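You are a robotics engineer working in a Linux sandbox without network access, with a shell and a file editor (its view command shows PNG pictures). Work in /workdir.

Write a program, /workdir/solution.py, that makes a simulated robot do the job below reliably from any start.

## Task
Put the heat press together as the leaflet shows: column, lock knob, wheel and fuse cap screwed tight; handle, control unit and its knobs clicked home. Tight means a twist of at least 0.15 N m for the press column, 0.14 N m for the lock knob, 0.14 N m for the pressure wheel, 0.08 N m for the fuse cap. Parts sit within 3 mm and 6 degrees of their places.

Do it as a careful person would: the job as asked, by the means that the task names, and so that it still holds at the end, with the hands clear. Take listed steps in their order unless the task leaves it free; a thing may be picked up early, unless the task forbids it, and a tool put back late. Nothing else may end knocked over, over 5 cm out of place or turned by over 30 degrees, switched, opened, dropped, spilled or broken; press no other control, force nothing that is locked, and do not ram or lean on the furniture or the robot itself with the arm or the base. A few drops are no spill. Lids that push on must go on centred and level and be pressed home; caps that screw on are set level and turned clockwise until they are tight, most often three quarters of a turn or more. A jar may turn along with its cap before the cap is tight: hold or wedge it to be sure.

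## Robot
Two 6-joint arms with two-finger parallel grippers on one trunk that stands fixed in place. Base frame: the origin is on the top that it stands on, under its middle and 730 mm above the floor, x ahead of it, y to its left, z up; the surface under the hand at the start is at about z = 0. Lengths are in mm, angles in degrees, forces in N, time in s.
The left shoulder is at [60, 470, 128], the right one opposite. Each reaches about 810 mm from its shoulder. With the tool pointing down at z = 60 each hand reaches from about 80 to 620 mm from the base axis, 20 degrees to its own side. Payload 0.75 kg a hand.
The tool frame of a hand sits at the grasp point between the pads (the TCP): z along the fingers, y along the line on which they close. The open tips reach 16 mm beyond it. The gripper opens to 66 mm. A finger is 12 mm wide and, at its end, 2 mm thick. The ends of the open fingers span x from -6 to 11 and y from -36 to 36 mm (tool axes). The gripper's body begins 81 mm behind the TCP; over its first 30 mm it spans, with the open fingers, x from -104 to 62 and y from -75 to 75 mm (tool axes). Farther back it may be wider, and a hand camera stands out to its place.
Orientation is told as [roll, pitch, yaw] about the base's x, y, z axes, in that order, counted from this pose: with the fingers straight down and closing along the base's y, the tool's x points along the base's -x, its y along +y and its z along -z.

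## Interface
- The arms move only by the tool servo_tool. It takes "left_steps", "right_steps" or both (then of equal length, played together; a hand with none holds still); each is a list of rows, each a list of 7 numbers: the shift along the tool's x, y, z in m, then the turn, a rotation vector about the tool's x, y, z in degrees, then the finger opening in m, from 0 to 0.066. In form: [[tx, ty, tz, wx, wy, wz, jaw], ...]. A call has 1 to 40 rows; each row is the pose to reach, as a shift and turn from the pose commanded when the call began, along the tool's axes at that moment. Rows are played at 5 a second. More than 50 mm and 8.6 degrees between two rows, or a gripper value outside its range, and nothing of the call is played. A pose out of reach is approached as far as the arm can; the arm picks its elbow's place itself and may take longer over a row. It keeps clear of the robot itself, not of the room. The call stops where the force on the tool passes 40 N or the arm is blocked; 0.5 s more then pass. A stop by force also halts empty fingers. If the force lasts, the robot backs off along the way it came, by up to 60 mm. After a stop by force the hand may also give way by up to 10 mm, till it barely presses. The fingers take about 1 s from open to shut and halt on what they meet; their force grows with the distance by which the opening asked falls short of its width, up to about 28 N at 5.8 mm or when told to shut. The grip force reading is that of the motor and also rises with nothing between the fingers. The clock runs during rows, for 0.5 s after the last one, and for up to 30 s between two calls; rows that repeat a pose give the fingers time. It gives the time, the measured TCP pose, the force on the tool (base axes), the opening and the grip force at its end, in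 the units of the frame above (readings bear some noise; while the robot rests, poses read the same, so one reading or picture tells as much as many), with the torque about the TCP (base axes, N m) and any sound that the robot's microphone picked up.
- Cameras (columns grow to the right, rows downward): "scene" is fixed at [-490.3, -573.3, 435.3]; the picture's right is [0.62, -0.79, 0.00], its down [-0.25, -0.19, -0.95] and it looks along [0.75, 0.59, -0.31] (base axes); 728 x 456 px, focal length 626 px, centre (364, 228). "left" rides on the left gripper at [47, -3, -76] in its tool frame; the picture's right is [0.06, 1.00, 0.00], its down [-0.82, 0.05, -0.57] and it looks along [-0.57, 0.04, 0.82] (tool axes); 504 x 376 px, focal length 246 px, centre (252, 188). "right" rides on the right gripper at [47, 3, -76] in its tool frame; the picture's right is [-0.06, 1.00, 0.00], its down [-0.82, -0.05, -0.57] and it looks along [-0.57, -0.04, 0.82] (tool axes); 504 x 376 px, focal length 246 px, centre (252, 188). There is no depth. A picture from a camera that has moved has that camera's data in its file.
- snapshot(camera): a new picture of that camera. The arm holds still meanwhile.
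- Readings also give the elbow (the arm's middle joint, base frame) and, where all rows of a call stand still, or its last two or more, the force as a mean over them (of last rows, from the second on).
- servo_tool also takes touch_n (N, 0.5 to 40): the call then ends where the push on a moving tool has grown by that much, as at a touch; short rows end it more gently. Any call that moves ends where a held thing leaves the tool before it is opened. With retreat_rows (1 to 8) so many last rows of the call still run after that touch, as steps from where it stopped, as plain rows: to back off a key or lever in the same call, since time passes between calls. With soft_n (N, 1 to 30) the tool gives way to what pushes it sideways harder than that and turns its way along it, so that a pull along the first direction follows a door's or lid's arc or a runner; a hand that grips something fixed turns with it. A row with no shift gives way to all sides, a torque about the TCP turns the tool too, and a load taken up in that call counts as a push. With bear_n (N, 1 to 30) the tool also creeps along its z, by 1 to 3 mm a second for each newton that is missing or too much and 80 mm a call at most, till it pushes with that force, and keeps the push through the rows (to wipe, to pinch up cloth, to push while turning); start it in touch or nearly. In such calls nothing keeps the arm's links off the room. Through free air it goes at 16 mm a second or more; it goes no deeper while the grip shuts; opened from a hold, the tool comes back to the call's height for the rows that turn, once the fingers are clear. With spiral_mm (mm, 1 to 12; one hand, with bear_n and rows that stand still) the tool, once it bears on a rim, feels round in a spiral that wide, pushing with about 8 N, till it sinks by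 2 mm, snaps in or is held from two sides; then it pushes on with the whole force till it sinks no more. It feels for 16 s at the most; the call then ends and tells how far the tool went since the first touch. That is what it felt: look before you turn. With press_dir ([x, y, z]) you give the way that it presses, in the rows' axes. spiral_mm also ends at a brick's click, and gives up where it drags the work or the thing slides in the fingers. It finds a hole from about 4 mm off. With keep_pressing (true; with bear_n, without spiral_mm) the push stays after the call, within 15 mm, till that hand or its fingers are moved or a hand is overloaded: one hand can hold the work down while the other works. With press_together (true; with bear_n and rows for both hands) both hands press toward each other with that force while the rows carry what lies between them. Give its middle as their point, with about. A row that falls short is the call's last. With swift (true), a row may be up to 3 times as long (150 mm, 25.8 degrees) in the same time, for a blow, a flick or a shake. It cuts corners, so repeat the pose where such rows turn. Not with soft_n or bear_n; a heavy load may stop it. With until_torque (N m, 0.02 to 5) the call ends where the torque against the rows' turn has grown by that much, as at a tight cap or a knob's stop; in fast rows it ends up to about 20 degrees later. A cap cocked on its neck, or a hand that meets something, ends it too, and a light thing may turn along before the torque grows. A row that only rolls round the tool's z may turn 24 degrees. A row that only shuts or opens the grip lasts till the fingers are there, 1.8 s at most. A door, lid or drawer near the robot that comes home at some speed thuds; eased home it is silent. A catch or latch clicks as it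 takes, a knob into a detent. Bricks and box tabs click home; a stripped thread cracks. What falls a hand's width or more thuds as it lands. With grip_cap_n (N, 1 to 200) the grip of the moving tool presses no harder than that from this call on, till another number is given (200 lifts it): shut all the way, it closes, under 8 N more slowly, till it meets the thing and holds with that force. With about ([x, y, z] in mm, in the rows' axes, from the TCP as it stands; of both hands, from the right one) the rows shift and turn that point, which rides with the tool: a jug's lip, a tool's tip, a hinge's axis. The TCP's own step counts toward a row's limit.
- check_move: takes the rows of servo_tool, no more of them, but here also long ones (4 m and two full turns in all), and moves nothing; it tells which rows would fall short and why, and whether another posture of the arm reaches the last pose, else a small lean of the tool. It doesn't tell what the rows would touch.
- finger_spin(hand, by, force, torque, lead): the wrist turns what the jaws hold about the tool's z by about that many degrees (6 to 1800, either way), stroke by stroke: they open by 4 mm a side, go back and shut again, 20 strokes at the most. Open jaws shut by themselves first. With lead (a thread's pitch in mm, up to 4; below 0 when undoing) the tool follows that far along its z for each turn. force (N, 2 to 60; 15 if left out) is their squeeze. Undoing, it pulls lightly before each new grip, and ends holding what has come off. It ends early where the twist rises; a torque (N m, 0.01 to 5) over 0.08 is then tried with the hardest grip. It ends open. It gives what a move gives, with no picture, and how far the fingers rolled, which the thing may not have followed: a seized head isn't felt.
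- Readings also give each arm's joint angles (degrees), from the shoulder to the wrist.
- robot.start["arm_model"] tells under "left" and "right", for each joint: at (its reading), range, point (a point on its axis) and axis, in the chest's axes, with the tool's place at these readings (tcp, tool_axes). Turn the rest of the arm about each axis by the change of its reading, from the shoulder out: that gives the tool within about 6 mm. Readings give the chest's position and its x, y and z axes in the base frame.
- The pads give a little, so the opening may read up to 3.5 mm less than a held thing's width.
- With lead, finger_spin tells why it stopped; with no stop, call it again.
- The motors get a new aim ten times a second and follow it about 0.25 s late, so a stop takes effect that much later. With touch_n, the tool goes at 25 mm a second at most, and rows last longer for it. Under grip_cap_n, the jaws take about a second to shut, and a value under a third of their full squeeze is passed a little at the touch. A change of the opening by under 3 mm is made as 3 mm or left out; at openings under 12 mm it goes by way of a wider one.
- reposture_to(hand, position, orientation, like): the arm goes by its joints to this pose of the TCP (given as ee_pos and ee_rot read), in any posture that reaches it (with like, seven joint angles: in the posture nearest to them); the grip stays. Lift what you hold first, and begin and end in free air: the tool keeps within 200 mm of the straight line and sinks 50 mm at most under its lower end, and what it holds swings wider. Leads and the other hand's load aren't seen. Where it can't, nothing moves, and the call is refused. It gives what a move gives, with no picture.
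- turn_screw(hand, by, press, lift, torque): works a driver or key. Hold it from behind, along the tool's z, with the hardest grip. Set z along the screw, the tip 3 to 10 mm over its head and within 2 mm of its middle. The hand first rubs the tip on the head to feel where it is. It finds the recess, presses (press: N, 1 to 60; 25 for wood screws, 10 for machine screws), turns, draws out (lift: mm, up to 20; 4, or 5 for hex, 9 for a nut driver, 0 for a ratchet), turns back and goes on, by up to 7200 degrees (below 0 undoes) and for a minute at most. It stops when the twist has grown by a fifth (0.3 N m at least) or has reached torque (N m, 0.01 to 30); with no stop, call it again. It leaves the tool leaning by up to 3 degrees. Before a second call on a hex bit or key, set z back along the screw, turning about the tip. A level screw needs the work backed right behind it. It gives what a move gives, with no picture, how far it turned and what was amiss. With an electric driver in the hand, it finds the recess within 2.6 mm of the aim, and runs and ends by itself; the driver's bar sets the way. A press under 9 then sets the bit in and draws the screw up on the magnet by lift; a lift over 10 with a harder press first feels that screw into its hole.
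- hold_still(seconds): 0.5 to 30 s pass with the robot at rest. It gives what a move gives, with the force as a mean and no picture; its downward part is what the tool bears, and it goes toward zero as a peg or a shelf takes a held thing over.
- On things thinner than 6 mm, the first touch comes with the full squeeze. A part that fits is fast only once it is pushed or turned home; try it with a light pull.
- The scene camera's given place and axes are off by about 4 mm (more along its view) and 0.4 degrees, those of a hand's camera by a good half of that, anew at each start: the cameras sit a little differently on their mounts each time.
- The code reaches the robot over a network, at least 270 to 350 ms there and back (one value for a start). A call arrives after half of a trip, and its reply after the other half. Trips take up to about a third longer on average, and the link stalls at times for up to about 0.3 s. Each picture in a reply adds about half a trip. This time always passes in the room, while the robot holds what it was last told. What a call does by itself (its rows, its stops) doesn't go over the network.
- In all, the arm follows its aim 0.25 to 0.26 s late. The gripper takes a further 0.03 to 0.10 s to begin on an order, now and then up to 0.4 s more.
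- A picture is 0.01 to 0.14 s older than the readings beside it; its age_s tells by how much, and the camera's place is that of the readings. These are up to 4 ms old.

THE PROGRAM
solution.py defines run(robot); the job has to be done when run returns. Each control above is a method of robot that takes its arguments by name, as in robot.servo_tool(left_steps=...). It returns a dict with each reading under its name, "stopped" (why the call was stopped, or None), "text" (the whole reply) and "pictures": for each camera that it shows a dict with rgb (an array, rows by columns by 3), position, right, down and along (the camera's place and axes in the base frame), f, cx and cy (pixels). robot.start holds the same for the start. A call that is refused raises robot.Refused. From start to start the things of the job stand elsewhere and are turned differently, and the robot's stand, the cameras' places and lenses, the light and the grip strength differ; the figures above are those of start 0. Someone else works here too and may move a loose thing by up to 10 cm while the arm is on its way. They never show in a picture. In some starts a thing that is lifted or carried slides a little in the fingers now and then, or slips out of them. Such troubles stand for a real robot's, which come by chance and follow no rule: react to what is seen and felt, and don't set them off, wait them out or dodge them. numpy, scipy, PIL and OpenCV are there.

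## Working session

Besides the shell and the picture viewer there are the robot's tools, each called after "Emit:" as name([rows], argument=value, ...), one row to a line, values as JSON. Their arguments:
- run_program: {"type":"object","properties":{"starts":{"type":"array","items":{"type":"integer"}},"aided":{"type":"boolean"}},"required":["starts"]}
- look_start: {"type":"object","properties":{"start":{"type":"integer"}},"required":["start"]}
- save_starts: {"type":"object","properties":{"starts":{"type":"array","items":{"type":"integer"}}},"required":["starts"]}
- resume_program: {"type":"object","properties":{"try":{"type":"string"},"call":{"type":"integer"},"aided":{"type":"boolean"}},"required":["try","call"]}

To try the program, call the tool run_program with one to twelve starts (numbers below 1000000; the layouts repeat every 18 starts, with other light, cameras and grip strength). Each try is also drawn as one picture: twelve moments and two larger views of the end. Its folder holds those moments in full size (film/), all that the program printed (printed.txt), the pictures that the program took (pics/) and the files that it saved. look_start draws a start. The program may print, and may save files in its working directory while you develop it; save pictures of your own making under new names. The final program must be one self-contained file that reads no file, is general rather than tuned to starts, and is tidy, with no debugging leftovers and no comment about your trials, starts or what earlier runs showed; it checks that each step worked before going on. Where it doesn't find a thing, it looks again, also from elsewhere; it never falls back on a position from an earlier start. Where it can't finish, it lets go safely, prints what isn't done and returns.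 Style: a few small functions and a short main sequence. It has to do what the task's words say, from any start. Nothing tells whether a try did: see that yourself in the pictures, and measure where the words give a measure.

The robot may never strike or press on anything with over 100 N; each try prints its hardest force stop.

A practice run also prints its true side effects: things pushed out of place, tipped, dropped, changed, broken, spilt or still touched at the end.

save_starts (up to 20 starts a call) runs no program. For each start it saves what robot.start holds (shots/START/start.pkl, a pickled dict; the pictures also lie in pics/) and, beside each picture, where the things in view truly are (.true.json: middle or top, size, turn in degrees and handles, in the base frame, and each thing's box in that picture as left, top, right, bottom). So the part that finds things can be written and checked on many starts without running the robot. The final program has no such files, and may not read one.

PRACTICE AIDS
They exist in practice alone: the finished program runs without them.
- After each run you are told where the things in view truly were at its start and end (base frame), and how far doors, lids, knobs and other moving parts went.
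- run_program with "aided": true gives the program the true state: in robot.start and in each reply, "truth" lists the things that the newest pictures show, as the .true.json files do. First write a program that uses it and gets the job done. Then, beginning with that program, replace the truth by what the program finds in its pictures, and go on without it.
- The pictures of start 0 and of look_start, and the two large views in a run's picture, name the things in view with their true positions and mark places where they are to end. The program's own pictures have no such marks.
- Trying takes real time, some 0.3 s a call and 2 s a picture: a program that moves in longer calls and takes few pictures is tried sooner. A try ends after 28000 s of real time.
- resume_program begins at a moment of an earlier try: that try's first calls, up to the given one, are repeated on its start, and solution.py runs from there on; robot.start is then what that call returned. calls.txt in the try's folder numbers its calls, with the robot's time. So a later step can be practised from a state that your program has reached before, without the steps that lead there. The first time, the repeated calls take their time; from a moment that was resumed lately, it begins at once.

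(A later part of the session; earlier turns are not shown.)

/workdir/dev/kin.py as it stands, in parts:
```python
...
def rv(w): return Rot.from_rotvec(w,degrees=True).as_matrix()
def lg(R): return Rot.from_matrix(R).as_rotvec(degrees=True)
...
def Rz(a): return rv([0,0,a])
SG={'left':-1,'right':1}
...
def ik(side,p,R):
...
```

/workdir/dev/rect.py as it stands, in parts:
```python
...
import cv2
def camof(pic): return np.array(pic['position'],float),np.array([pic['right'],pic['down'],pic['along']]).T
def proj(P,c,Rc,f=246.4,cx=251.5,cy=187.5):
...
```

```bash
cd /workdir; F=$(ls runs/006_start2/pics/*.png | grep -v 000_); python3 dev/mont.py -c 3 $(echo "$F" | sed -n '1p;8,10p;12,13p'); python3 -c "
import sys;sys.path.insert(0,'dev')
from kin import *
np.set_printoptions(suppress=True,linewidth=200)
log=pickle.load(open('runs/006_start2/log.pkl','rb'))
for e in log:
    if e['kind']=='move' and e['d']['stopped']: print(e['d']['right_ee_pos'],e['d']['right_wrist_force'])
p0=None
for i,e in enumerate(log):
    if e['kind']=='pic' and e['tag'] in('stair0','stair2'):
        m=log[i-1]; d=m['d']
        if p0 is None: p0=m['cp']; A=Rz(-m['cq'][0])
        print(e['tag'],np.round(A.T@(m['cp']-p0),1),np.round(A.T@(e['p']-p0),1),np.round(ik('left',e['p'],e['R'])-m['cq'],2),np.round(A.T@d['left_wrist_force'],1))
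"
```

```text
[332.1, -617.2, 215.6] [6.3, 1.4, 4.0]
stair0 [0. 0. 0.] [-1.  -0.1 -6.7] [ 0.11  0.64  0.38 -0.2  -0.01  0.17] [ 4.1  0.1 -2. ]
stair0 [2. 0. 0.] [ 0.3 -0.2 -5.1] [ 0.07  0.25  0.63 -0.1  -0.17  0.12] [-6.2 -0.8 -5.4]
stair0 [ 4. -0.  0.] [ 1.7 -0.1 -2.4] [ 0.06 -0.13  0.65 -0.1  -0.12  0.11] [-8.9 -1.3 -5.1]
stair0 [ 6. -0.  0.] [ 3.9 -0.   1.6] [ 0.05 -0.53  0.45 -0.1  -0.03  0.19] [-12.1  -0.5  -5.8]
stair0 [ 8. -0.  0.] [ 5.4 -0.1  3.2] [ 0.06 -0.85  0.62 -0.1  -0.17  0.21] [-13.6  -1.5  -5.5]
stair0 [10. -0.  0.] [7.9 0.1 3.8] [ 0.04 -0.7   0.3  -0.1   0.1   0.18] [-14.1  -0.2  -6.2]
stair0 [ 8. -0.  0.] [8.2 0.2 3.9] [ 0.02 -0.24 -0.4  -0.1   0.34  0.16] [ 3.2 -0.3  1.8]
stair0 [ 6. -0.  0.] [6.6 0.1 1.4] [ 0.03  0.1  -0.41 -0.1   0.31  0.18] [8.2 0.3 3.7]
stair0 [ 4. -0.  0.] [ 4.9  0.4 -2. ] [-0.01  0.5  -0.34 -0.1   0.24  0.04] [10.8  0.3  3.2]
stair0 [2. 0. 0.] [ 3.6  0.7 -4.5] [-0.04  0.88 -0.41 -0.1   0.23  0.01] [12.9 -0.7  3.3]
stair0 [0. 0. 0.] [ 2.9  0.7 -5. ] [-0.05  1.3  -0.91 -0.1   0.51  0.1 ] [13.9 -0.8  3.1]
stair0 [-2. -0.  0.] [ 0.3  0.7 -7.6] [-0.05  1.38 -0.52 -0.1   0.24  0.1 ] [15.1 -0.3  3.3]
stair0 [-4. -0.  0.] [-1.6  0.7 -7.4] [-0.05  1.38 -0.55 -0.1   0.27  0.09] [15.2 -0.1  3.5]
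stair0 [-6. -0.  0.] [-3.8  0.6 -7.3] [-0.04  1.35 -0.51 -0.1   0.26  0.11] [14.8 -0.6  2.8]
stair0 [-8.  0.  0.] [-5.2  0.9 -7.5] [-0.07  1.47 -0.64 -0.1   0.27  0.08] [15.   1.4  3.3]
stair0 [-10.  -0.   0.] [-7.8  0.7 -7. ] [-0.05  1.33 -0.53 -0.1   0.3   0.1 ] [15.6  0.4  2.1]
stair0 [-8.  0.  0.] [-8.   0.7 -7.1] [-0.05  0.85  0.17 -0.1  -0.02  0.1 ] [ 5.6 -0.3 -0.8]
stair0 [-6. -0.  0.] [-7.   0.7 -5.6] [-0.05  0.47  0.41 -0.1  -0.08  0.1 ] [-6.   0.1 -5.3]
stair0 [-4. -0.  0.] [-5.   0.6 -2. ] [-0.04  0.06  0.3  -0.1  -0.06  0.11] [-9.3  0.3 -5.4]
stair0 [-2. -0.  0.] [-3.1  0.6  1.5] [-0.03 -0.32  0.17 -0.1   0.05  0.12] [-11.8  -0.8  -5.5]
stair2 [-2. -0.  3.] [-2.9 -0.   1.3] [ 0.   -0.08  0.44  0.   -0.26  0.14] [-7.6 -0.9 -5.2]
stair2 [-2. -0.  6.] [-2.9  0.1  4.3] [-0.02 -0.02  0.35  0.   -0.13  0.12] [-10.   -0.2  -5.9]
stair2 [-2. -0.  9.] [-3.4  0.3  5.1] [-0.04  0.06  0.67  0.   -0.32  0.1 ] [-7.8  0.4 -4.6]
stair2 [-2. -0. 12.] [-3.8  0.5  7.7] [-0.07  0.06  0.74  0.   -0.3   0.07] [-7.8  0.6 -6.7]
stair2 [-2. -0. 15.] [-3.9  0.5 10. ] [-0.06  0.1   0.82  0.   -0.32  0.07] [-8.6  0.  -7.1]
stair2 [-2. -0. 18.] [-3.9  0.3 13.1] [-0.04  0.1   0.8   0.   -0.3   0.09] [-7.2 -0.1 -6.5]
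stair2 [-2. -0. 15.] [-3.3  0.3 13.6] [-0.04  0.11  0.12  0.    0.28  0.09] [-1.1  0.1 -0.8]
stair2 [-2. -0. 12.] [-1.6  0.1 13.7] [-0.01  0.07 -0.42  0.    0.35  0.12] [7.3 0.7 4.2]
stair2 [-2. -0.  9.] [-1.3  0.4 11.2] [-0.05 -0.02 -0.39 -0.    0.21  0.08] [7.3 0.7 4.8]
stair2 [-2. -0.  6.] [-1.2  0.5  9.1] [-0.06 -0.1  -0.45 -0.    0.25  0.07] [ 6.9 -0.   5.6]
stair2 [-2. -0.  3.] [-1.4  0.4  6.4] [-0.06 -0.14 -0.45 -0.    0.29  0.08] [5.8 0.1 4.5]
stair2 [-2. -0.  0.] [-1.2  0.3  3.8] [-0.05 -0.19 -0.46 -0.    0.25  0.09] [6.8 0.  4.7]
stair2 [-2. -0. -3.] [-1.4  0.6  1.2] [-0.08 -0.24 -0.46 -0.    0.3   0.06] [ 6.3 -0.2  5.4]
stair2 [-2. -0. -6.] [-1.7  0.4 -1.6] [-0.06 -0.32 -0.39 -0.    0.31  0.08] [ 4.9 -0.4  4.2]
stair2 [-2. -0. -9.] [-0.4  0.6 -2.3] [-0.08 -0.33 -0.81 -0.    0.44  0.06] [ 4.  -0.2  5.2]
stair2 [ -2.  -0. -12.] [-0.7  0.4 -5.2] [-0.05 -0.39 -0.74 -0.    0.44  0.08] [ 3.7 -0.8  4.9]
stair2 [-2. -0. -9.] [-1.2  0.3 -5.9] [-0.05 -0.33 -0.13 -0.   -0.14  0.09] [-1.2  0.1  1.3]
stair2 [-2. -0. -6.] [-2.5  0.7 -5.9] [-0.09 -0.24  0.32 -0.   -0.28  0.05] [-7.8 -0.1 -2.9]
stair2 [-2. -0. -3.] [-3.5  0.6 -4.9] [-0.08 -0.11  0.53  0.   -0.21  0.06] [-8.7 -0.6 -5.4]
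stair2 [-2. -0.  0.] [-3.7  0.6 -2.2] [-0.08 -0.09  0.54  0.   -0.16  0.06] [-9.4  0.3 -5.5]
```

View /workdir/view/m.png

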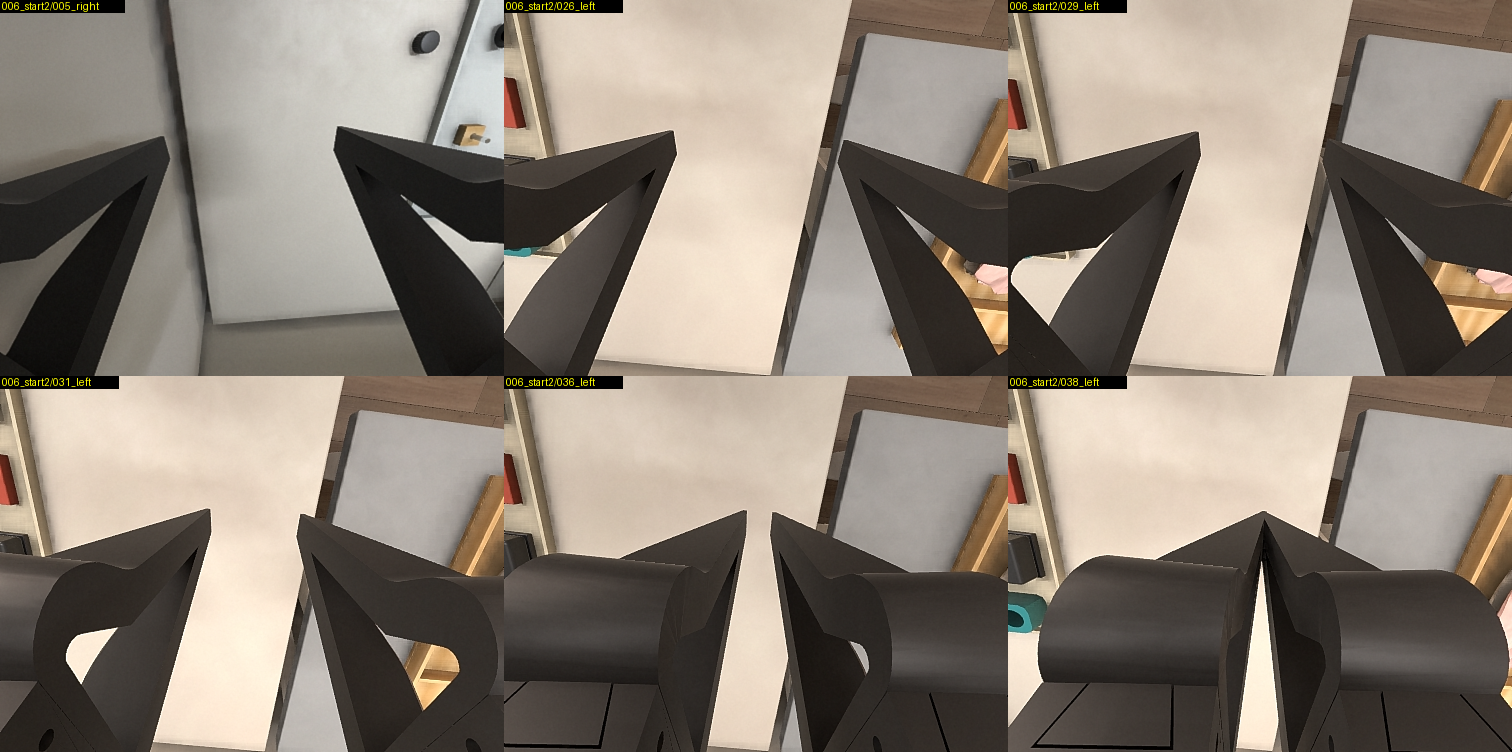

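```bash
cd /workdir
cat > dev/vis.py <<'EOF'
import sys;sys.path.insert(0,'dev')
from kin import *
import cv2
from scipy.optimize import least_squares
from PIL import Image
np.set_printoptions(suppress=True,linewidth=200,precision=2)
def pose(p=(0,0,0),R=np.eye(3)):
    T=np.eye(4);T[:3,:3]=R;T[:3,3]=p;return T
def inv(T): return pose(-T[:3,:3].T@T[:3,3],T[:3,:3].T)
def app(T,P): return np.asarray(P)@T[:3,:3].T+T[:3,3]
def tw(x): return pose(x[:3],rv(x[3:6]))
COL=dict(pale=(190,190,190),teal=(50,135,142),black=(50,50,53),hole=(20,35,38),red=(190,68,60),blue=(55,92,180),orange=(225,135,55),gold=(160,130,45),wood=(185,148,100),yellow=(225,185,70),metal=(170,170,175),white=(215,212,205))
NAMES=list(COL)
def feat(c):
    c=np.asarray(c,np.float32); s=c.sum(-1)+40
    return np.stack([np.log(s)*.35,(c[...,0]-c[...,1])/s*2,(c[...,2]-c[...,1])/s*2],-1)
FEAT=feat([COL[n] for n in NAMES])
def prism(mat,xy,z0,z1,smooth=False,top=None):
    xy=np.array(xy,float); top=xy if top is None else np.array(top,float)
    return mat,np.c_[xy,np.full(len(xy),z0)],np.c_[top,np.full(len(xy),z1)],smooth
def box(mat,sx,sy,z0,z1,x=0,y=0): return prism(mat,np.array([[1,1],[-1,1],[-1,-1],[1,-1]])*[sx/2,sy/2]+[x,y],z0,z1)
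RING=np.array([[np.cos(a),np.sin(a)] for a in np.arange(24)*np.pi/12])*1.005
def cyl(mat,d,z0,z1,x=0,y=0,d1=None): return prism(mat,RING*d/2+[x,y],z0,z1,True,RING*(d1 or d)/2+[x,y])
class Shape:
    def __init__(s,*solids):
        s.solids=[];E=[]
        for k,(mat,lo,hi,smooth) in enumerate(solids):
            n=len(lo); lo2,hi2=np.roll(lo,-1,0),np.roll(hi,-1,0)
            N=np.cross(lo2-lo,hi-lo); N/=np.linalg.norm(N,axis=1)[:,None]
            up=np.tile([0,0,1.],(n,1)); V=np.r_[lo,hi]; c=V.mean(0)
            s.solids.append((NAMES.index(mat),np.r_[N,[[0,0,1],[0,0,-1]]],np.r_[(N*lo).sum(1),hi[0,2],-lo[0,2]],c,np.linalg.norm(V-c,axis=1).max()))
            E.append(np.c_[hi,hi2,N,up,np.ones(n),np.full(n,k)])
            if hi[0,2]-lo[0,2]>.5:
                E.append(np.c_[lo,lo2,N,-up,np.ones(n),np.full(n,k)])
                E.append(np.c_[lo,hi,N,np.roll(N,1,0),np.full(n,not smooth),np.full(n,k)])
        s.E=np.vstack(E)
def cast(scene,D):
    """scene: list of (shape, pose in camera frame); D unit rays"""
    depth=np.full(len(D),1e5); mat=np.zeros(len(D),int)
    for sh,T in scene:
        o=inv(T)[:3,3]; d=D@T[:3,:3]
        for m,N,off,c,r in sh.solids:
            t=d@(c-o); i=np.flatnonzero((c-o)@(c-o)-t*t<r*r)
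            if not len(i): continue
            den=d[i]@N.T; den[np.abs(den)<1e-9]=1e-9; t=(off-N@o)/den
            t0=np.where(den<0,t,-1e9).max(1); t1=np.where(den>0,t,1e9).min(1)
            h=(t0<t1)&(t0>0)&(t0<depth[i]); depth[i[h]]=t0[h]; mat[i[h]]=m
    return depth,mat
F=246.4; C=np.array([251.5,187.5])
def px(P,f=F,c=C): return c+f*P[...,:2]/P[...,2:]
def rays(uv):
    D=np.c_[(uv-C)/F,np.ones(len(uv))]; return D/np.linalg.norm(D,axis=1)[:,None]
def samples(scene,k,mask,gap=4):
    sh,T=scene[k]; E=sh.E; o=inv(T)[:3,3]
    v=o-(E[:,:3]+E[:,3:6])/2; f1=(E[:,6:9]*v).sum(1)>0; f2=(E[:,9:12]*v).sum(1)>0
    e=np.flatnonzero((f1!=f2)|(f1&f2&(E[:,12]>0)))
    n=np.ceil(np.linalg.norm(np.cross(E[e,3:6]-E[e,:3],v[e]),axis=1)/(v[e]**2).sum(1)*F/gap).astype(int)
    if not n.sum(): return None
    u=np.concatenate([(np.arange(m)+.5)/m for m in n if m]); e=np.repeat(e,n)
    P=E[e,:3]+u[:,None]*(E[e,3:6]-E[e,:3]); Q=app(T,P); Q2=app(T,P+(E[e,3:6]-E[e,:3])*1e-3)
    uv=px(Q); t=px(Q2)-uv; t/=np.linalg.norm(t,axis=1)[:,None]+1e-12; nrm=np.c_[t[:,1],-t[:,0]]
    ok=(Q[:,2]>20)&(uv>3).all(1)&(uv<[500,372]).all(1)
    ok[ok]=~mask[uv[ok,1].round().astype(int),uv[ok,0].round().astype(int)]
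    e,u,P,Q,uv,nrm=[a[ok] for a in (e,u,P,Q,uv,nrm)]
    dep,mat=cast(scene,rays(np.r_[uv,uv-nrm*.7,uv+nrm*.7])); dep=dep.reshape(3,-1); mat=mat.reshape(3,-1)
    ok=dep[0]>np.linalg.norm(Q,axis=1)-.6
    return dict(e=e[ok],u=u[ok],P=P[ok],uv=uv[ok],n=nrm[ok],ma=mat[1][ok],mb=mat[2][ok])
def balance(rgb):
    f=rgb.astype(np.float32); p=f[::3,::3].reshape(-1,3); p=p[(p.min(1)>70)&(p.max(1)<250)&(p.min(1)>.68*p.max(1))]
    g=np.median(p/p.mean(1,keepdims=True),0) if len(p)>50 else np.ones(3)
    return (f/g).astype(np.float32)
METAL=NAMES.index('metal')
def match(img,mask,S,r):
    ts=np.arange(-r-2,r+2.01,.5); pts=(S['uv'][:,None]+S['n'][:,None]*ts[:,None]).astype(np.float32)
    tan=(S['n'][:,::-1]*[1,-1]).astype(np.float32)[:,None]
    prof=sum(cv2.remap(img,pts+k*tan,None,cv2.INTER_CUBIC,borderMode=cv2.BORDER_REPLICATE) for k in (-1,0,1))/3
    bad=cv2.remap(mask.astype(np.uint8),pts,None,cv2.INTER_NEAREST,borderValue=1)[:,2:-2]>0
    g=prof[:,4:]-prof[:,:-4]; mag=np.linalg.norm(g,axis=2); ft=feat(prof); df=ft[:,4:]-ft[:,:-4]
    want=FEAT[S['mb']]-FEAT[S['ma']]; size=np.linalg.norm(want,axis=1)
    signed=(size>.15)
    sc=np.where(signed[:,None],(df*want[:,None]).sum(2)/(size[:,None]+1e-6),np.abs(df[...,0]))
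    ts=ts[2:-2]; peak=np.zeros(mag.shape,bool); peak[:,1:-1]=(mag[:,1:-1]>=mag[:,:-2])&(mag[:,1:-1]>mag[:,2:])
    sc=np.where(peak&~bad,sc,0); k=(sc*np.exp(-.5*(ts/r)**2)).argmax(1).clip(1,len(ts)-2); i=np.arange(len(k))
    a,b,c=mag[i,k-1],mag[i,k],mag[i,k+1]
    t=ts[k]+.25*((a-c)/np.minimum(a-2*b+c,-1e-6)).clip(-2,2)
    w=np.where(signed,(sc[i,k]/(.35*size+1e-6)-.25).clip(0,1),.4*((sc[i,k]-.02)/.06).clip(0,1)*(r<4))
    return dict(S,at=S['uv']+S['n']*t[:,None],w=w,t=t,signed=signed)
def resid(M,T): return ((px(app(T,M['P']))-M['at'])*M['n']).sum(1)
def jac(fn,n,h=1e-3):
    r=fn(np.zeros(n)); return r,np.stack([(fn(np.eye(n)[k]*h)-r)/h for k in range(n)],1)
def fit6(sh,T,img,mask,radii=(25,16,10,6,3,2,2),sig=(10,10,10,4,4,4)):
    T0=T.copy(); x=np.zeros(6); W0=np.diag(1/np.array(sig,float)**2)
    for r in radii:
        M=match(img,mask,samples([(sh,T)],0,mask),r)
        for it in range(4):
            e,J=jac(lambda d:resid(M,tw(x+d)@T0),6); s=max(r/4/(1+it*.5),.4); w=M['w']/(1+(e/s)**2)/s**2*.25
            H=J.T@(J*w[:,None])+W0; x-=np.linalg.solve(H,J.T@(w*e)+W0@x)
        T=tw(x)@T0
    e=resid(M,T); sg=M['signed']
    return T,M,np.mean((M['w'][sg]>.3)&(np.abs(e[sg])<1)),H
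def draw(rgb,Ms,s=2,crop=None):
    im=cv2.resize(rgb,None,fx=s,fy=s,interpolation=cv2.INTER_CUBIC)
    for M in Ms:
        for uv,w,t in zip(M['uv'],M.get('w',np.ones(len(M['uv']))),M.get('t',np.zeros(len(M['uv'])))):
            cv2.circle(im,tuple(np.round(((uv+.5)*s-.5)*8).astype(int)),6,(0,255,0) if w>.2 and abs(t)<1 else (255,0,255),-1,cv2.LINE_AA,3)
    return im if crop is None else im[int(crop[1]*s):int(crop[3]*s),int(crop[0]*s):int(crop[2]*s)]
def camT(pic):
    U,_,V=np.linalg.svd(np.array([pic['right'],pic['down'],pic['along']]).T); return pose(pic['position'],U@V)
def open_mask(side):
    m=np.zeros((376,504),np.uint8); a,b=(127,137) if side=='left' else (133,123)
    cv2.fillPoly(m,[np.array([[0,a+32],[174,a-2],[178,a+28],[98,376],[0,376]]),np.array([[504,b+32],[334,b-2],[329,b+28],[410,376],[504,376]])],1); return m>0
def save(ims,cols=2,out='view/m.png'):
    ims=list(ims)
    while len(ims)%cols: ims.append(ims[0]*0)
    Image.fromarray(np.vstack([np.hstack(ims[i:i+cols]) for i in range(0,len(ims),cols)])).save(out)
EOF
cat > dev/basefit.py <<'EOF'
from vis import *
G0=dict(zt=10,bx=-45,by=58,bd=42,bz=40,hd=15,px=-45,py=-45,pl=72,pw=40,pz=40,tl=50,tw=24,tz=49,fx=78,fy=-14,fl=120,fw=66,ft=4,fz=18,nx=9,ny=21,nz=18,sx=240,sy=210)
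def base(g):
    g=type('G',(),g)
    return Shape(box('teal',g.sx,g.sy,0,g.zt),cyl('teal',g.bd,g.zt,g.bz,g.bx,g.by),cyl('hole',g.hd,g.bz,g.bz+.05,g.bx,g.by),
      box('teal',g.pl,g.pw,g.zt,g.pz,g.px,g.py),box('metal',g.tl,g.tw,g.pz,g.tz,g.px,g.py),
      *[box('black',g.ft,g.fl,g.zt,g.fz,g.fx+k*(g.fw-g.ft)/2,g.fy) for k in (-1,1)],
      *[box('black',g.fw,g.ft,g.zt,g.fz,g.fx,g.fy+k*(g.fl-g.ft)/2) for k in (-1,1)],
      *[cyl('gold',4,g.zt,g.nz,g.fx+k*g.nx,g.ny) for k in (-1,1)])
if __name__=='__main__':
    V=[]
    for run,B in (('006_start2',pose([315,45,0],Rz(18))),('006_start12',pose([299,4,0],Rz(165)))):
        for e in pickle.load(open(f'runs/{run}/log.pkl','rb')):
            if e['kind']=='pic' and e['tag']=='base':
                V.append(dict(e,run=run,B=B,img=balance(e['pic']['rgb']),mask=open_mask(e['side']),T=inv(camT(e['pic']))@B))
    G=dict(G0); keys=[k for k in G if k not in('sx',)]
    for rnd in range(4):
        sh=base(G)
        for v in V: v['T'],v['M'],v['q_'],v['H']=fit6(sh,v['T'],v['img'],v['mask'],(25,16,10,6,3,3) if rnd==0 else (5,3,2))
        good=[v for v in V if v['q_']>.35]; print(len(good),np.round(np.percentile([v['q_'] for v in V],[5,25,50,75]),2))
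        for rep in range(2):
          sh=base(G); dE=[(base({**G,k:G[k]+.01}).E-sh.E)/.01 for k in keys]
          HH=np.eye(len(keys))*.05; bb=np.zeros(len(keys))
          for v in good:
            M=match(v['img'],v['mask'],samples([(sh,v['T'])],0,v['mask']),3.5 if rnd<2 else 2)
            dP=np.stack([d[M['e'],:3]*(1-M['u'][:,None])+d[M['e'],3:6]*M['u'][:,None] for d in dE],-1)
            e,J=jac(lambda d:resid(dict(M,P=M['P']+dP@d[6:]),tw(d)@v['T']),6+len(keys)); w=M['w']/(1+(e/(1.5 if rnd<2 else .6))**2)
            H=J.T@(J*w[:,None]); b=J.T@(w*e); K=H[6:,:6]@np.linalg.inv(H[:6,:6]); HH+=H[6:,6:]-K@H[:6,6:]; bb+=b[6:]-K@b[:6]; v['Hb']=H,b
          dx=-np.linalg.solve(HH,bb)
          for k,d in zip(keys,dx): G[k]+=d
          for v in good: H,b=v['Hb']; v['T']=tw(-np.linalg.solve(H[:6,:6],b[:6]+H[:6,6:]@dx))@v['T']
        print({k:round(float(x),1) for k,x in G.items()})
    pickle.dump(G,open('dev/G.pkl','wb'))
    save([draw(v['pic']['rgb'],[v['M']],1.5,(0,0,504,230)) for v in V[::19]])
EOF
cd /workdir; time python3 dev/basefit.py
```

```text
137 [0.36 0.42 0.49 0.56]
{'zt': 8.0, 'bx': -42.4, 'by': 62.2, 'bd': 41.5, 'bz': 36.5, 'hd': 14.4, 'px': -41.3, 'py': -45.4, 'pl': 70.6, 'pw': 39.3, 'pz': 37.3, 'tl': 49.0, 'tw': 22.5, 'tz': 44.3, 'fx': 78.8, 'fy': -10.7, 'fl': 118.9, 'fw': 64.3, 'ft': 3.7, 'fz': 13.8, 'nx': 9.1, 'ny': 24.7, 'nz': 13.4, 'sx': 240.0, 'sy': 210.1}
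140 [0.48 0.61 0.71 0.8 ]
{'zt': 7.8, 'bx': -40.3, 'by': 65.6, 'bd': 41.4, 'bz': 39.2, 'hd': 14.9, 'px': -40.3, 'py': -45.6, 'pl': 69.4, 'pw': 39.4, 'pz': 37.0, 'tl': 48.6, 'tw': 22.1, 'tz': 43.5, 'fx': 79.0, 'fy': -10.2, 'fl': 118.8, 'fw': 64.2, 'ft': 3.8, 'fz': 13.3, 'nx': 9.1, 'ny': 25.2, 'nz': 13.3, 'sx': 240.0, 'sy': 210.2}
140 [0.55 0.69 0.79 0.85]
{'zt': 7.8, 'bx': -40.2, 'by': 65.8, 'bd': 41.6, 'bz': 39.5, 'hd': 15.0, 'px': -40.4, 'py': -45.5, 'pl': 69.3, 'pw': 39.4, 'pz': 37.1, 'tl': 48.7, 'tw': 21.9, 'tz': 43.4, 'fx': 78.9, 'fy': -10.2, 'fl': 118.5, 'fw': 64.0, 'ft': 3.6, 'fz': 14.0, 'nx': 9.1, 'ny': 25.3, 'nz': 13.6, 'sx': 240.0, 'sy': 210.2}
140 [0.54 0.68 0.79 0.86]
{'zt': 7.7, 'bx': -40.2, 'by': 65.8, 'bd': 41.6, 'bz': 39.5, 'hd': 15.0, 'px': -40.4, 'py': -45.5, 'pl': 69.2, 'pw': 39.4, 'pz': 37.1, 'tl': 48.7, 'tw': 21.8, 'tz': 43.2, 'fx': 78.8, 'fy': -10.2, 'fl': 118.2, 'fw': 63.7, 'ft': 3.4, 'fz': 14.5, 'nx': 9.1, 'ny': 25.3, 'nz': 13.7, 'sx': 240.0, 'sy': 210.2}
real	0m31.822s
user	0m30.433s
sys	0m0.828s
```

View /workdir/view/m.png

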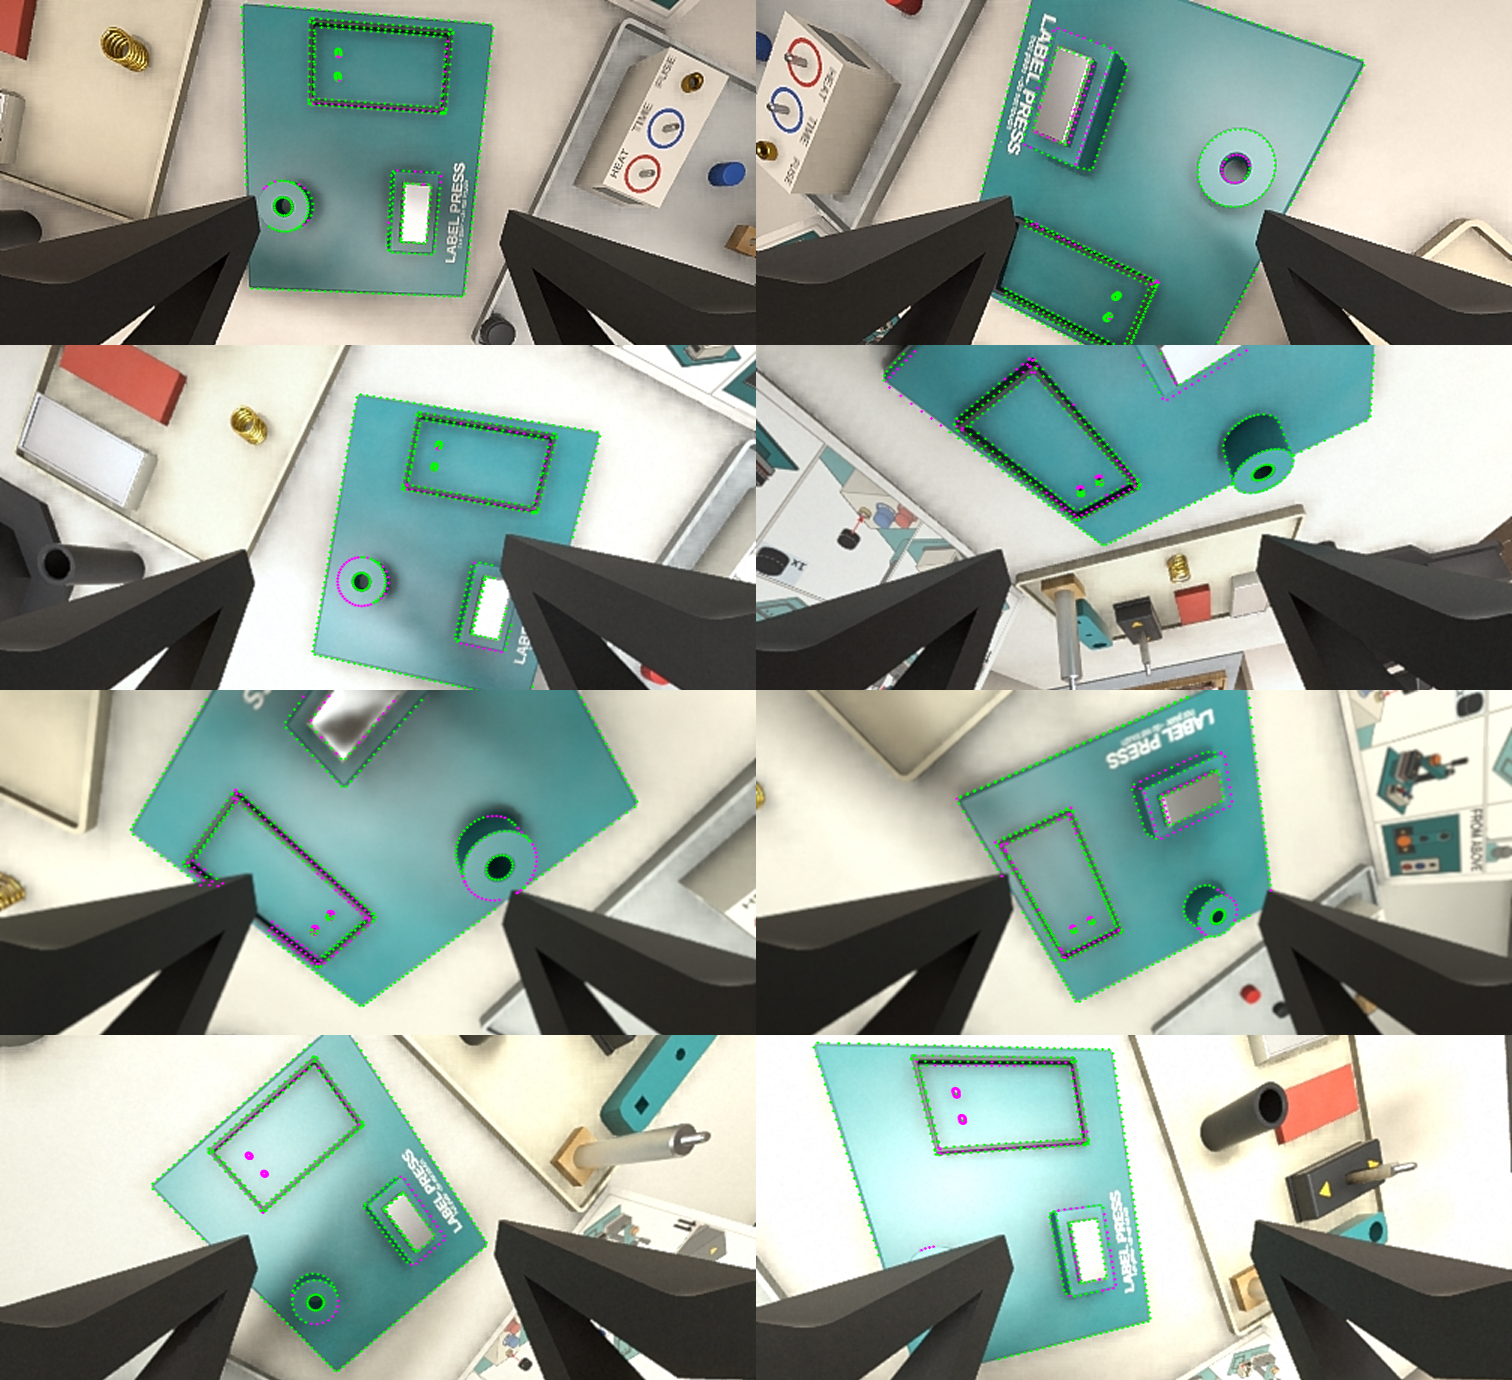

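```bash
cd /workdir; cat > dev/pnp.py <<'EOF'
from basefit import *
G=pickle.load(open('dev/G.pkl','rb')); sh=base(G); V=[]
for run,B in (('006_start2',pose([315,45,5],Rz(18))),('006_start12',pose([299,4,5],Rz(165)))):
    log=pickle.load(open(f'runs/{run}/log.pkl','rb'))
    for i,e in enumerate(log):
        if e['kind']=='pic' and e['tag']!='finger':
            T,M,q,H=fit6(sh,inv(camT(e['pic']))@B,balance(e['pic']['rgb']),open_mask(e['side']),(25,16,10,6,4,3,2,2))
            m=log[i-1]
            V.append(dict(run=run,side=e['side'],tag=e['tag'],q=ik(e['side'],e['p'],e['R']),cq=m['cq'],tool=pose(e['p'],e['R']),nom=camT(e['pic']),cam=B@inv(T),T=T,H=H,qual=q,B=B,F=m['d'][e['side']+'_wrist_force']))
pickle.dump(V,open('dev/pnp.pkl','wb'))
EOF
python3 dev/pnp.py; cat > dev/an.py <<'EOF'
from vis import *
V=pickle.load(open('dev/pnp.pkl','rb'))
for run,side in (('006_start2','left'),('006_start12','right')):
    W=[v for v in V if v['run']==run and v['side']==side and v['qual']>.6 and v['q'] is not None]
    for v in sorted([v for v in W if v['tag']=='base'],key=lambda v:v['q'][5])[::2]+[v for v in W if v['tag']!='base'][::3]:
        Tt=v['cam']@inv(v['nom'])@v['tool']; A=Rz(SG[side]*v['q'][0])
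        print(v['tag'],np.round(v['q']),np.round(v['q']-v['cq'],1),'dp',np.round(A.T@(Tt[:3,3]-v['tool'][:3,3]),1),'dR',np.round(A.T@lg(Tt[:3,:3]@v['tool'][:3,:3].T),1),round(v['qual'],2))
EOF
python3 dev/an.py
```

```text
base [  55.   18.   59.    1.   92. -143.] [ 0.1  1.3 -0.1 -0.2 -0.   0.2] dp [-0.   0.2  0. ] dR [-2.6 -1.3  3.1] 0.96
base [  56.   24.   45.   -3.  103. -114.] [ 0.3 -0.4 -0.1 -0.2  0.3  0.5] dp [ 0.2 -0.1 -0.2] dR [-2.3 -1.4  2.7] 0.96
base [  73.   31.   39.  -25.  109. -100.] [ 0.1  0.  -0.7 -0.4  0.7  0. ] dp [ 0.4 -1.3 -3.1] dR [-1.3 -2.3  2.1] 0.97
base [ 58.  34.  49.  -2. 100. -92.] [ 0.3 -0.6 -0.4 -0.2  0.4  0.7] dp [-0.7 -1.1 -0.4] dR [-1.8 -1.5  3.3] 0.95
base [ 37.   5.  81.  19.  86. -68.] [ 0.1 -1.   0.9 -0.4 -0.5 -0.6] dp [-0.2  0.8  0.7] dR [-2.7 -0.1  3.6] 0.83
base [ 63.  28.  43. -12. 112. -55.] [ 0.3 -0.4  0.4 -0.3 -0.2 -0.1] dp [ 0.4 -0.3 -2.2] dR [-1.6 -1.6  2.6] 0.94
base [ 27. -10. 111.  35.  74. -38.] [-0.1  0.8 -0.4 -0.   0.4 -0.9] dp [1.3 1.2 2.1] dR [-2.3  0.9  4. ] 0.83
base [ 37.  14.  80.  24.  90. -27.] [-0.1 -0.6 -0.4 -0.   0.1 -0.5] dp [ 0.7 -0.4  1.4] dR [-2.   0.3  3.9] 0.88
base [ 78.  14.  84. -25.  80. -19.] [-0.1  1.3 -0.6  0.   0.4  0.4] dp [-1.6 -3.  -5. ] dR [-2.  -2.7  3. ] 0.76
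base [59. 17. 68.  0. 96. -9.] [ 0.3  1.6 -0.8 -0.6  0.4 -0.2] dp [-0.1 -2.6 -1.3] dR [-1.9 -1.2  3.3] 0.89
base [63. 19. 61. -5. 98.  3.] [-0.2 -1.   1.1 -0.  -0.6 -0.2] dp [-0.7 -1.6 -1.8] dR [-2.1 -1.6  3. ] 0.9
base [44. 15. 69. 20. 99. 27.] [ 0.2  1.4 -0.4 -0.3 -0.1  0.5] dp [ 1.4 -1.   0.7] dR [-2.1  0.   3.5] 0.94
base [ 72.  29.  43. -12. 111.  55.] [ 0.  -0.9  1.1  0.  -0.4  0.4] dp [ 1.6 -2.5 -2.3] dR [-1.3 -1.7  2.7] 0.82
base [40.  2. 90. 28. 77. 70.] [ 0.1 -0.8 -0.5 -0.4  0.5 -0.3] dp [2.9 0.9 2. ] dR [-3.   0.5  3.7] 0.94
base [51. 15. 79. 14. 78. 91.] [-0.2 -0.8  0.5  0.2  0.1 -0.5] dp [ 1.5 -1.2  0.8] dR [-2.4 -0.5  3.7] 0.92
base [ 78.   7.  91. -21.  71. 104.] [-0.   1.2 -0.5  0.1  0.5  0.5] dp [ 0.  -1.7 -2.3] dR [-2.8 -2.1  3. ] 0.86
base [ 61.  26.  65.   1.  90. 117.] [ 0.2  1.6 -0.3 -0.3  0.2 -0.4] dp [ 0.2 -1.8 -1.1] dR [-1.8 -1.2  3.3] 0.86
base [ 64.  34.  40.  -3. 107. 131.] [ 0.1 -0.6  0.2 -0.3 -0.  -0.4] dp [ 2.3 -1.3 -1.3] dR [-1.7 -1.1  2.7] 0.92
stair0 [59. 14. 82. -0. 84.  0.] [ 0.1  0.6  0.4 -0.2 -0.   0.2] dp [ 0.3 -2.8 -2.1] dR [-2.  -1.2  3.7] 0.88
stair0 [59. 14. 81. -0. 85.  0.] [ 0.  -0.5  0.5 -0.1 -0.   0.2] dp [ 0.1 -2.9 -1.9] dR [-2.  -1.2  3.6] 0.88
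stair0 [59. 15. 79. -0. 85.  0.] [ 0.  -0.2 -0.4 -0.1  0.3  0.2] dp [ 0.  -2.5 -1.9] dR [-2.1 -1.3  3.6] 0.9
stair0 [59. 15. 81. -0. 85.  0.] [-0.   0.9 -0.4 -0.1  0.2  0. ] dp [ 0.1 -2.5 -2. ] dR [-2.  -1.3  3.7] 0.87
stair0 [59. 14. 83. -0. 84.  0.] [-0.1  1.4 -0.5 -0.1  0.3  0.1] dp [ 0.2 -2.9 -1.8] dR [-1.9 -1.1  3.7] 0.89
stair0 [59. 13. 84. -0. 84.  0.] [-0.1  1.3 -0.5 -0.1  0.3  0.1] dp [ 0.2 -2.7 -1.9] dR [-2.  -1.2  3.7] 0.9
stair0 [59. 13. 83. -0. 84.  0.] [-0.   0.1  0.3 -0.1 -0.1  0.1] dp [ 0.2 -3.  -1.7] dR [-1.9 -1.1  3.7] 0.92
stair1 [59. 13. 83. -0. 84. -0.] [ 0.1 -0.4  0.2 -0.1 -0.   0.1] dp [ 0.1 -2.7 -1.8] dR [-2.  -1.2  3.7] 0.88
stair1 [58. 13. 83. -0. 84. -1.] [ 0.1 -0.3 -0.  -0.1  0.1  0.2] dp [ 0.2 -2.6 -1.8] dR [-2.  -1.1  3.7] 0.87
stair1 [58. 13. 83.  0. 84. -1.] [-0.2 -0.3 -0.   0.  -0.  -0.2] dp [ 0.2 -3.3 -1.6] dR [-1.9 -1.1  3.7] 0.87
stair1 [59. 13. 83.  0. 84. -0.] [-0.3 -0.2 -0.1  0.   0.1 -0.2] dp [ 0.  -2.6 -1.8] dR [-1.9 -1.1  3.6] 0.89
stair1 [59. 13. 82. -0. 84.  0.] [-0.2 -0.1 -0.2 -0.   0.1 -0.2] dp [-0.  -2.9 -1.7] dR [-2.  -1.2  3.6] 0.9
stair1 [60. 13. 82. -0. 84.  1.] [ 0.  -0.2 -0.1 -0.   0.1  0.1] dp [ 0.1 -2.8 -1.8] dR [-2.  -1.2  3.6] 0.88
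stair1 [59. 13. 83. -0. 84.  0.] [ 0.1 -0.1 -0.1 -0.   0.1  0.1] dp [ 0.4 -2.8 -1.7] dR [-2.  -1.2  3.6] 0.88
stair2 [59. 13. 82.  0. 85.  0.] [-0.   0.1  0.7  0.  -0.3  0.1] dp [ 0.1 -2.8 -1.7] dR [-2.  -1.1  3.6] 0.88
stair2 [59. 13. 80.  0. 87.  0.] [-0.   0.1  0.8  0.  -0.3  0.1] dp [ 0.3 -2.8 -1.6] dR [-2.  -1.2  3.6] 0.89
stair2 [59. 13. 81. -0. 86.  0.] [-0.1 -0.  -0.4 -0.   0.2  0.1] dp [ 0.4 -2.7 -1.6] dR [-2.  -1.1  3.6] 0.91
stair2 [59. 13. 82. -0. 84.  0.] [-0.  -0.2 -0.5 -0.   0.2  0.1] dp [ 0.1 -2.8 -2. ] dR [-2.  -1.2  3.6] 0.9
stair2 [59. 13. 83. -0. 83.  0.] [-0.1 -0.3 -0.8 -0.   0.4  0.1] dp [ 0.1 -2.6 -2.1] dR [-2.1 -1.2  3.7] 0.91
stair2 [59. 13. 84. -0. 83.  0.] [-0.1 -0.2  0.3 -0.  -0.3  0. ] dp [ 0.2 -2.7 -1.7] dR [-2.  -1.1  3.7] 0.9
base [  39.   24.   74.   41.   73. -175.] [-1.4  4.4 -4.6  7.   0.1 -2.4] dp [-1.3  0.5 -0. ] dR [-1.2 -3.2  0.9] 0.68
base [  49.    4.   81.   21.   66. -155.] [-3.9 -0.5 -0.7 11.7 -5.9  0.7] dp [-1.1  4.2  2.1] dR [-1.6 -2.8  1.8] 0.67
base [  48.    6.   87.   22.   55. -136.] [-2.3  0.3 -1.1 11.6 -5.7  1.1] dp [-2.4  2.8  2. ] dR [-1.5 -3.   1.6] 0.73
base [  54.    5.   80.   10.   67. -111.] [-10.6 -19.4  36.   16.8 -37.4 -35.7] dp [-1.2  5.7  2.3] dR [-1.4 -2.8  2.3] 0.71
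base [  66.   10.   70.   -8.   81. -105.] [ 2.5  6.8 -7.7 -2.5  1.6  1.2] dp [1.6 9.6 1.9] dR [-1.4 -1.8  3. ] 0.65
base [ 80.   9.  73. -25.  82. -89.] [ 1.   7.4 -9.  -1.6  2.6 -0.8] dp [ 3.4 11.6  0.7] dR [-1.5 -0.9  3.5] 0.69
base [ 70.  13.  79. -18.  70. -78.] [ 1.3  6.9 -8.8 -1.7  2.9  0.5] dp [ 1.8 10.9  1.5] dR [-1.4 -1.6  3.5] 0.7
base [ 47. -14. 120.  36.  43. -37.] [ -6.8   0.7   5.1  22.4 -11.8 -24.9] dp [-1.   3.1  4.9] dR [-2.5 -3.3  0.8] 0.82
base [ 73.  38.  30. -14. 102.  -4.] [ -2.9   7.2 -26.2   7.    8.    1.3] dp [ 6.2 11.8  0.4] dR [-2.1 -1.9  3.1] 0.94
base [ 77.  -6. 111. -24.  49.  36.] [ 0.   5.7 -5.2 -1.6 -0.6 -0.5] dp [ 4.9 12.7  3.6] dR [-2.3 -1.3  3.3] 0.82
base [63.  0. 88. 13. 59. 78.] [ -3.9  -7.6   7.4   9.  -13.3 -11. ] dp [-2.2  6.5  1.8] dR [-3.  -3.7  1.5] 0.82
base [ 45.   1.  93.  38.  58. 104.] [ -4.4  -3.4   4.8  16.2  -8.4 -17.7] dp [-0.6 -1.   0.7] dR [-2.1 -3.3  0.7] 0.89
base [ 58.  21.  51.  13.  92. 110.] [  2.5   6.3 -12.2  -2.2   4.1   1.9] dp [2.7 5.2 2. ] dR [-1.8 -2.7  2.1] 0.7
base [ 52.  12.  76.  28.  69. 132.] [-2.1 -1.6 -2.5 10.4 -5.3  1.5] dp [-0.1  2.7  1.3] dR [-2.  -3.2  1.3] 0.65
base [ 67.   7.  88.   1.  52. 155.] [-1.3  1.7 -7.5  7.4 -3.4  2.9] dp [0.6 6.7 3.5] dR [-2.6 -2.   2.4] 0.86
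```

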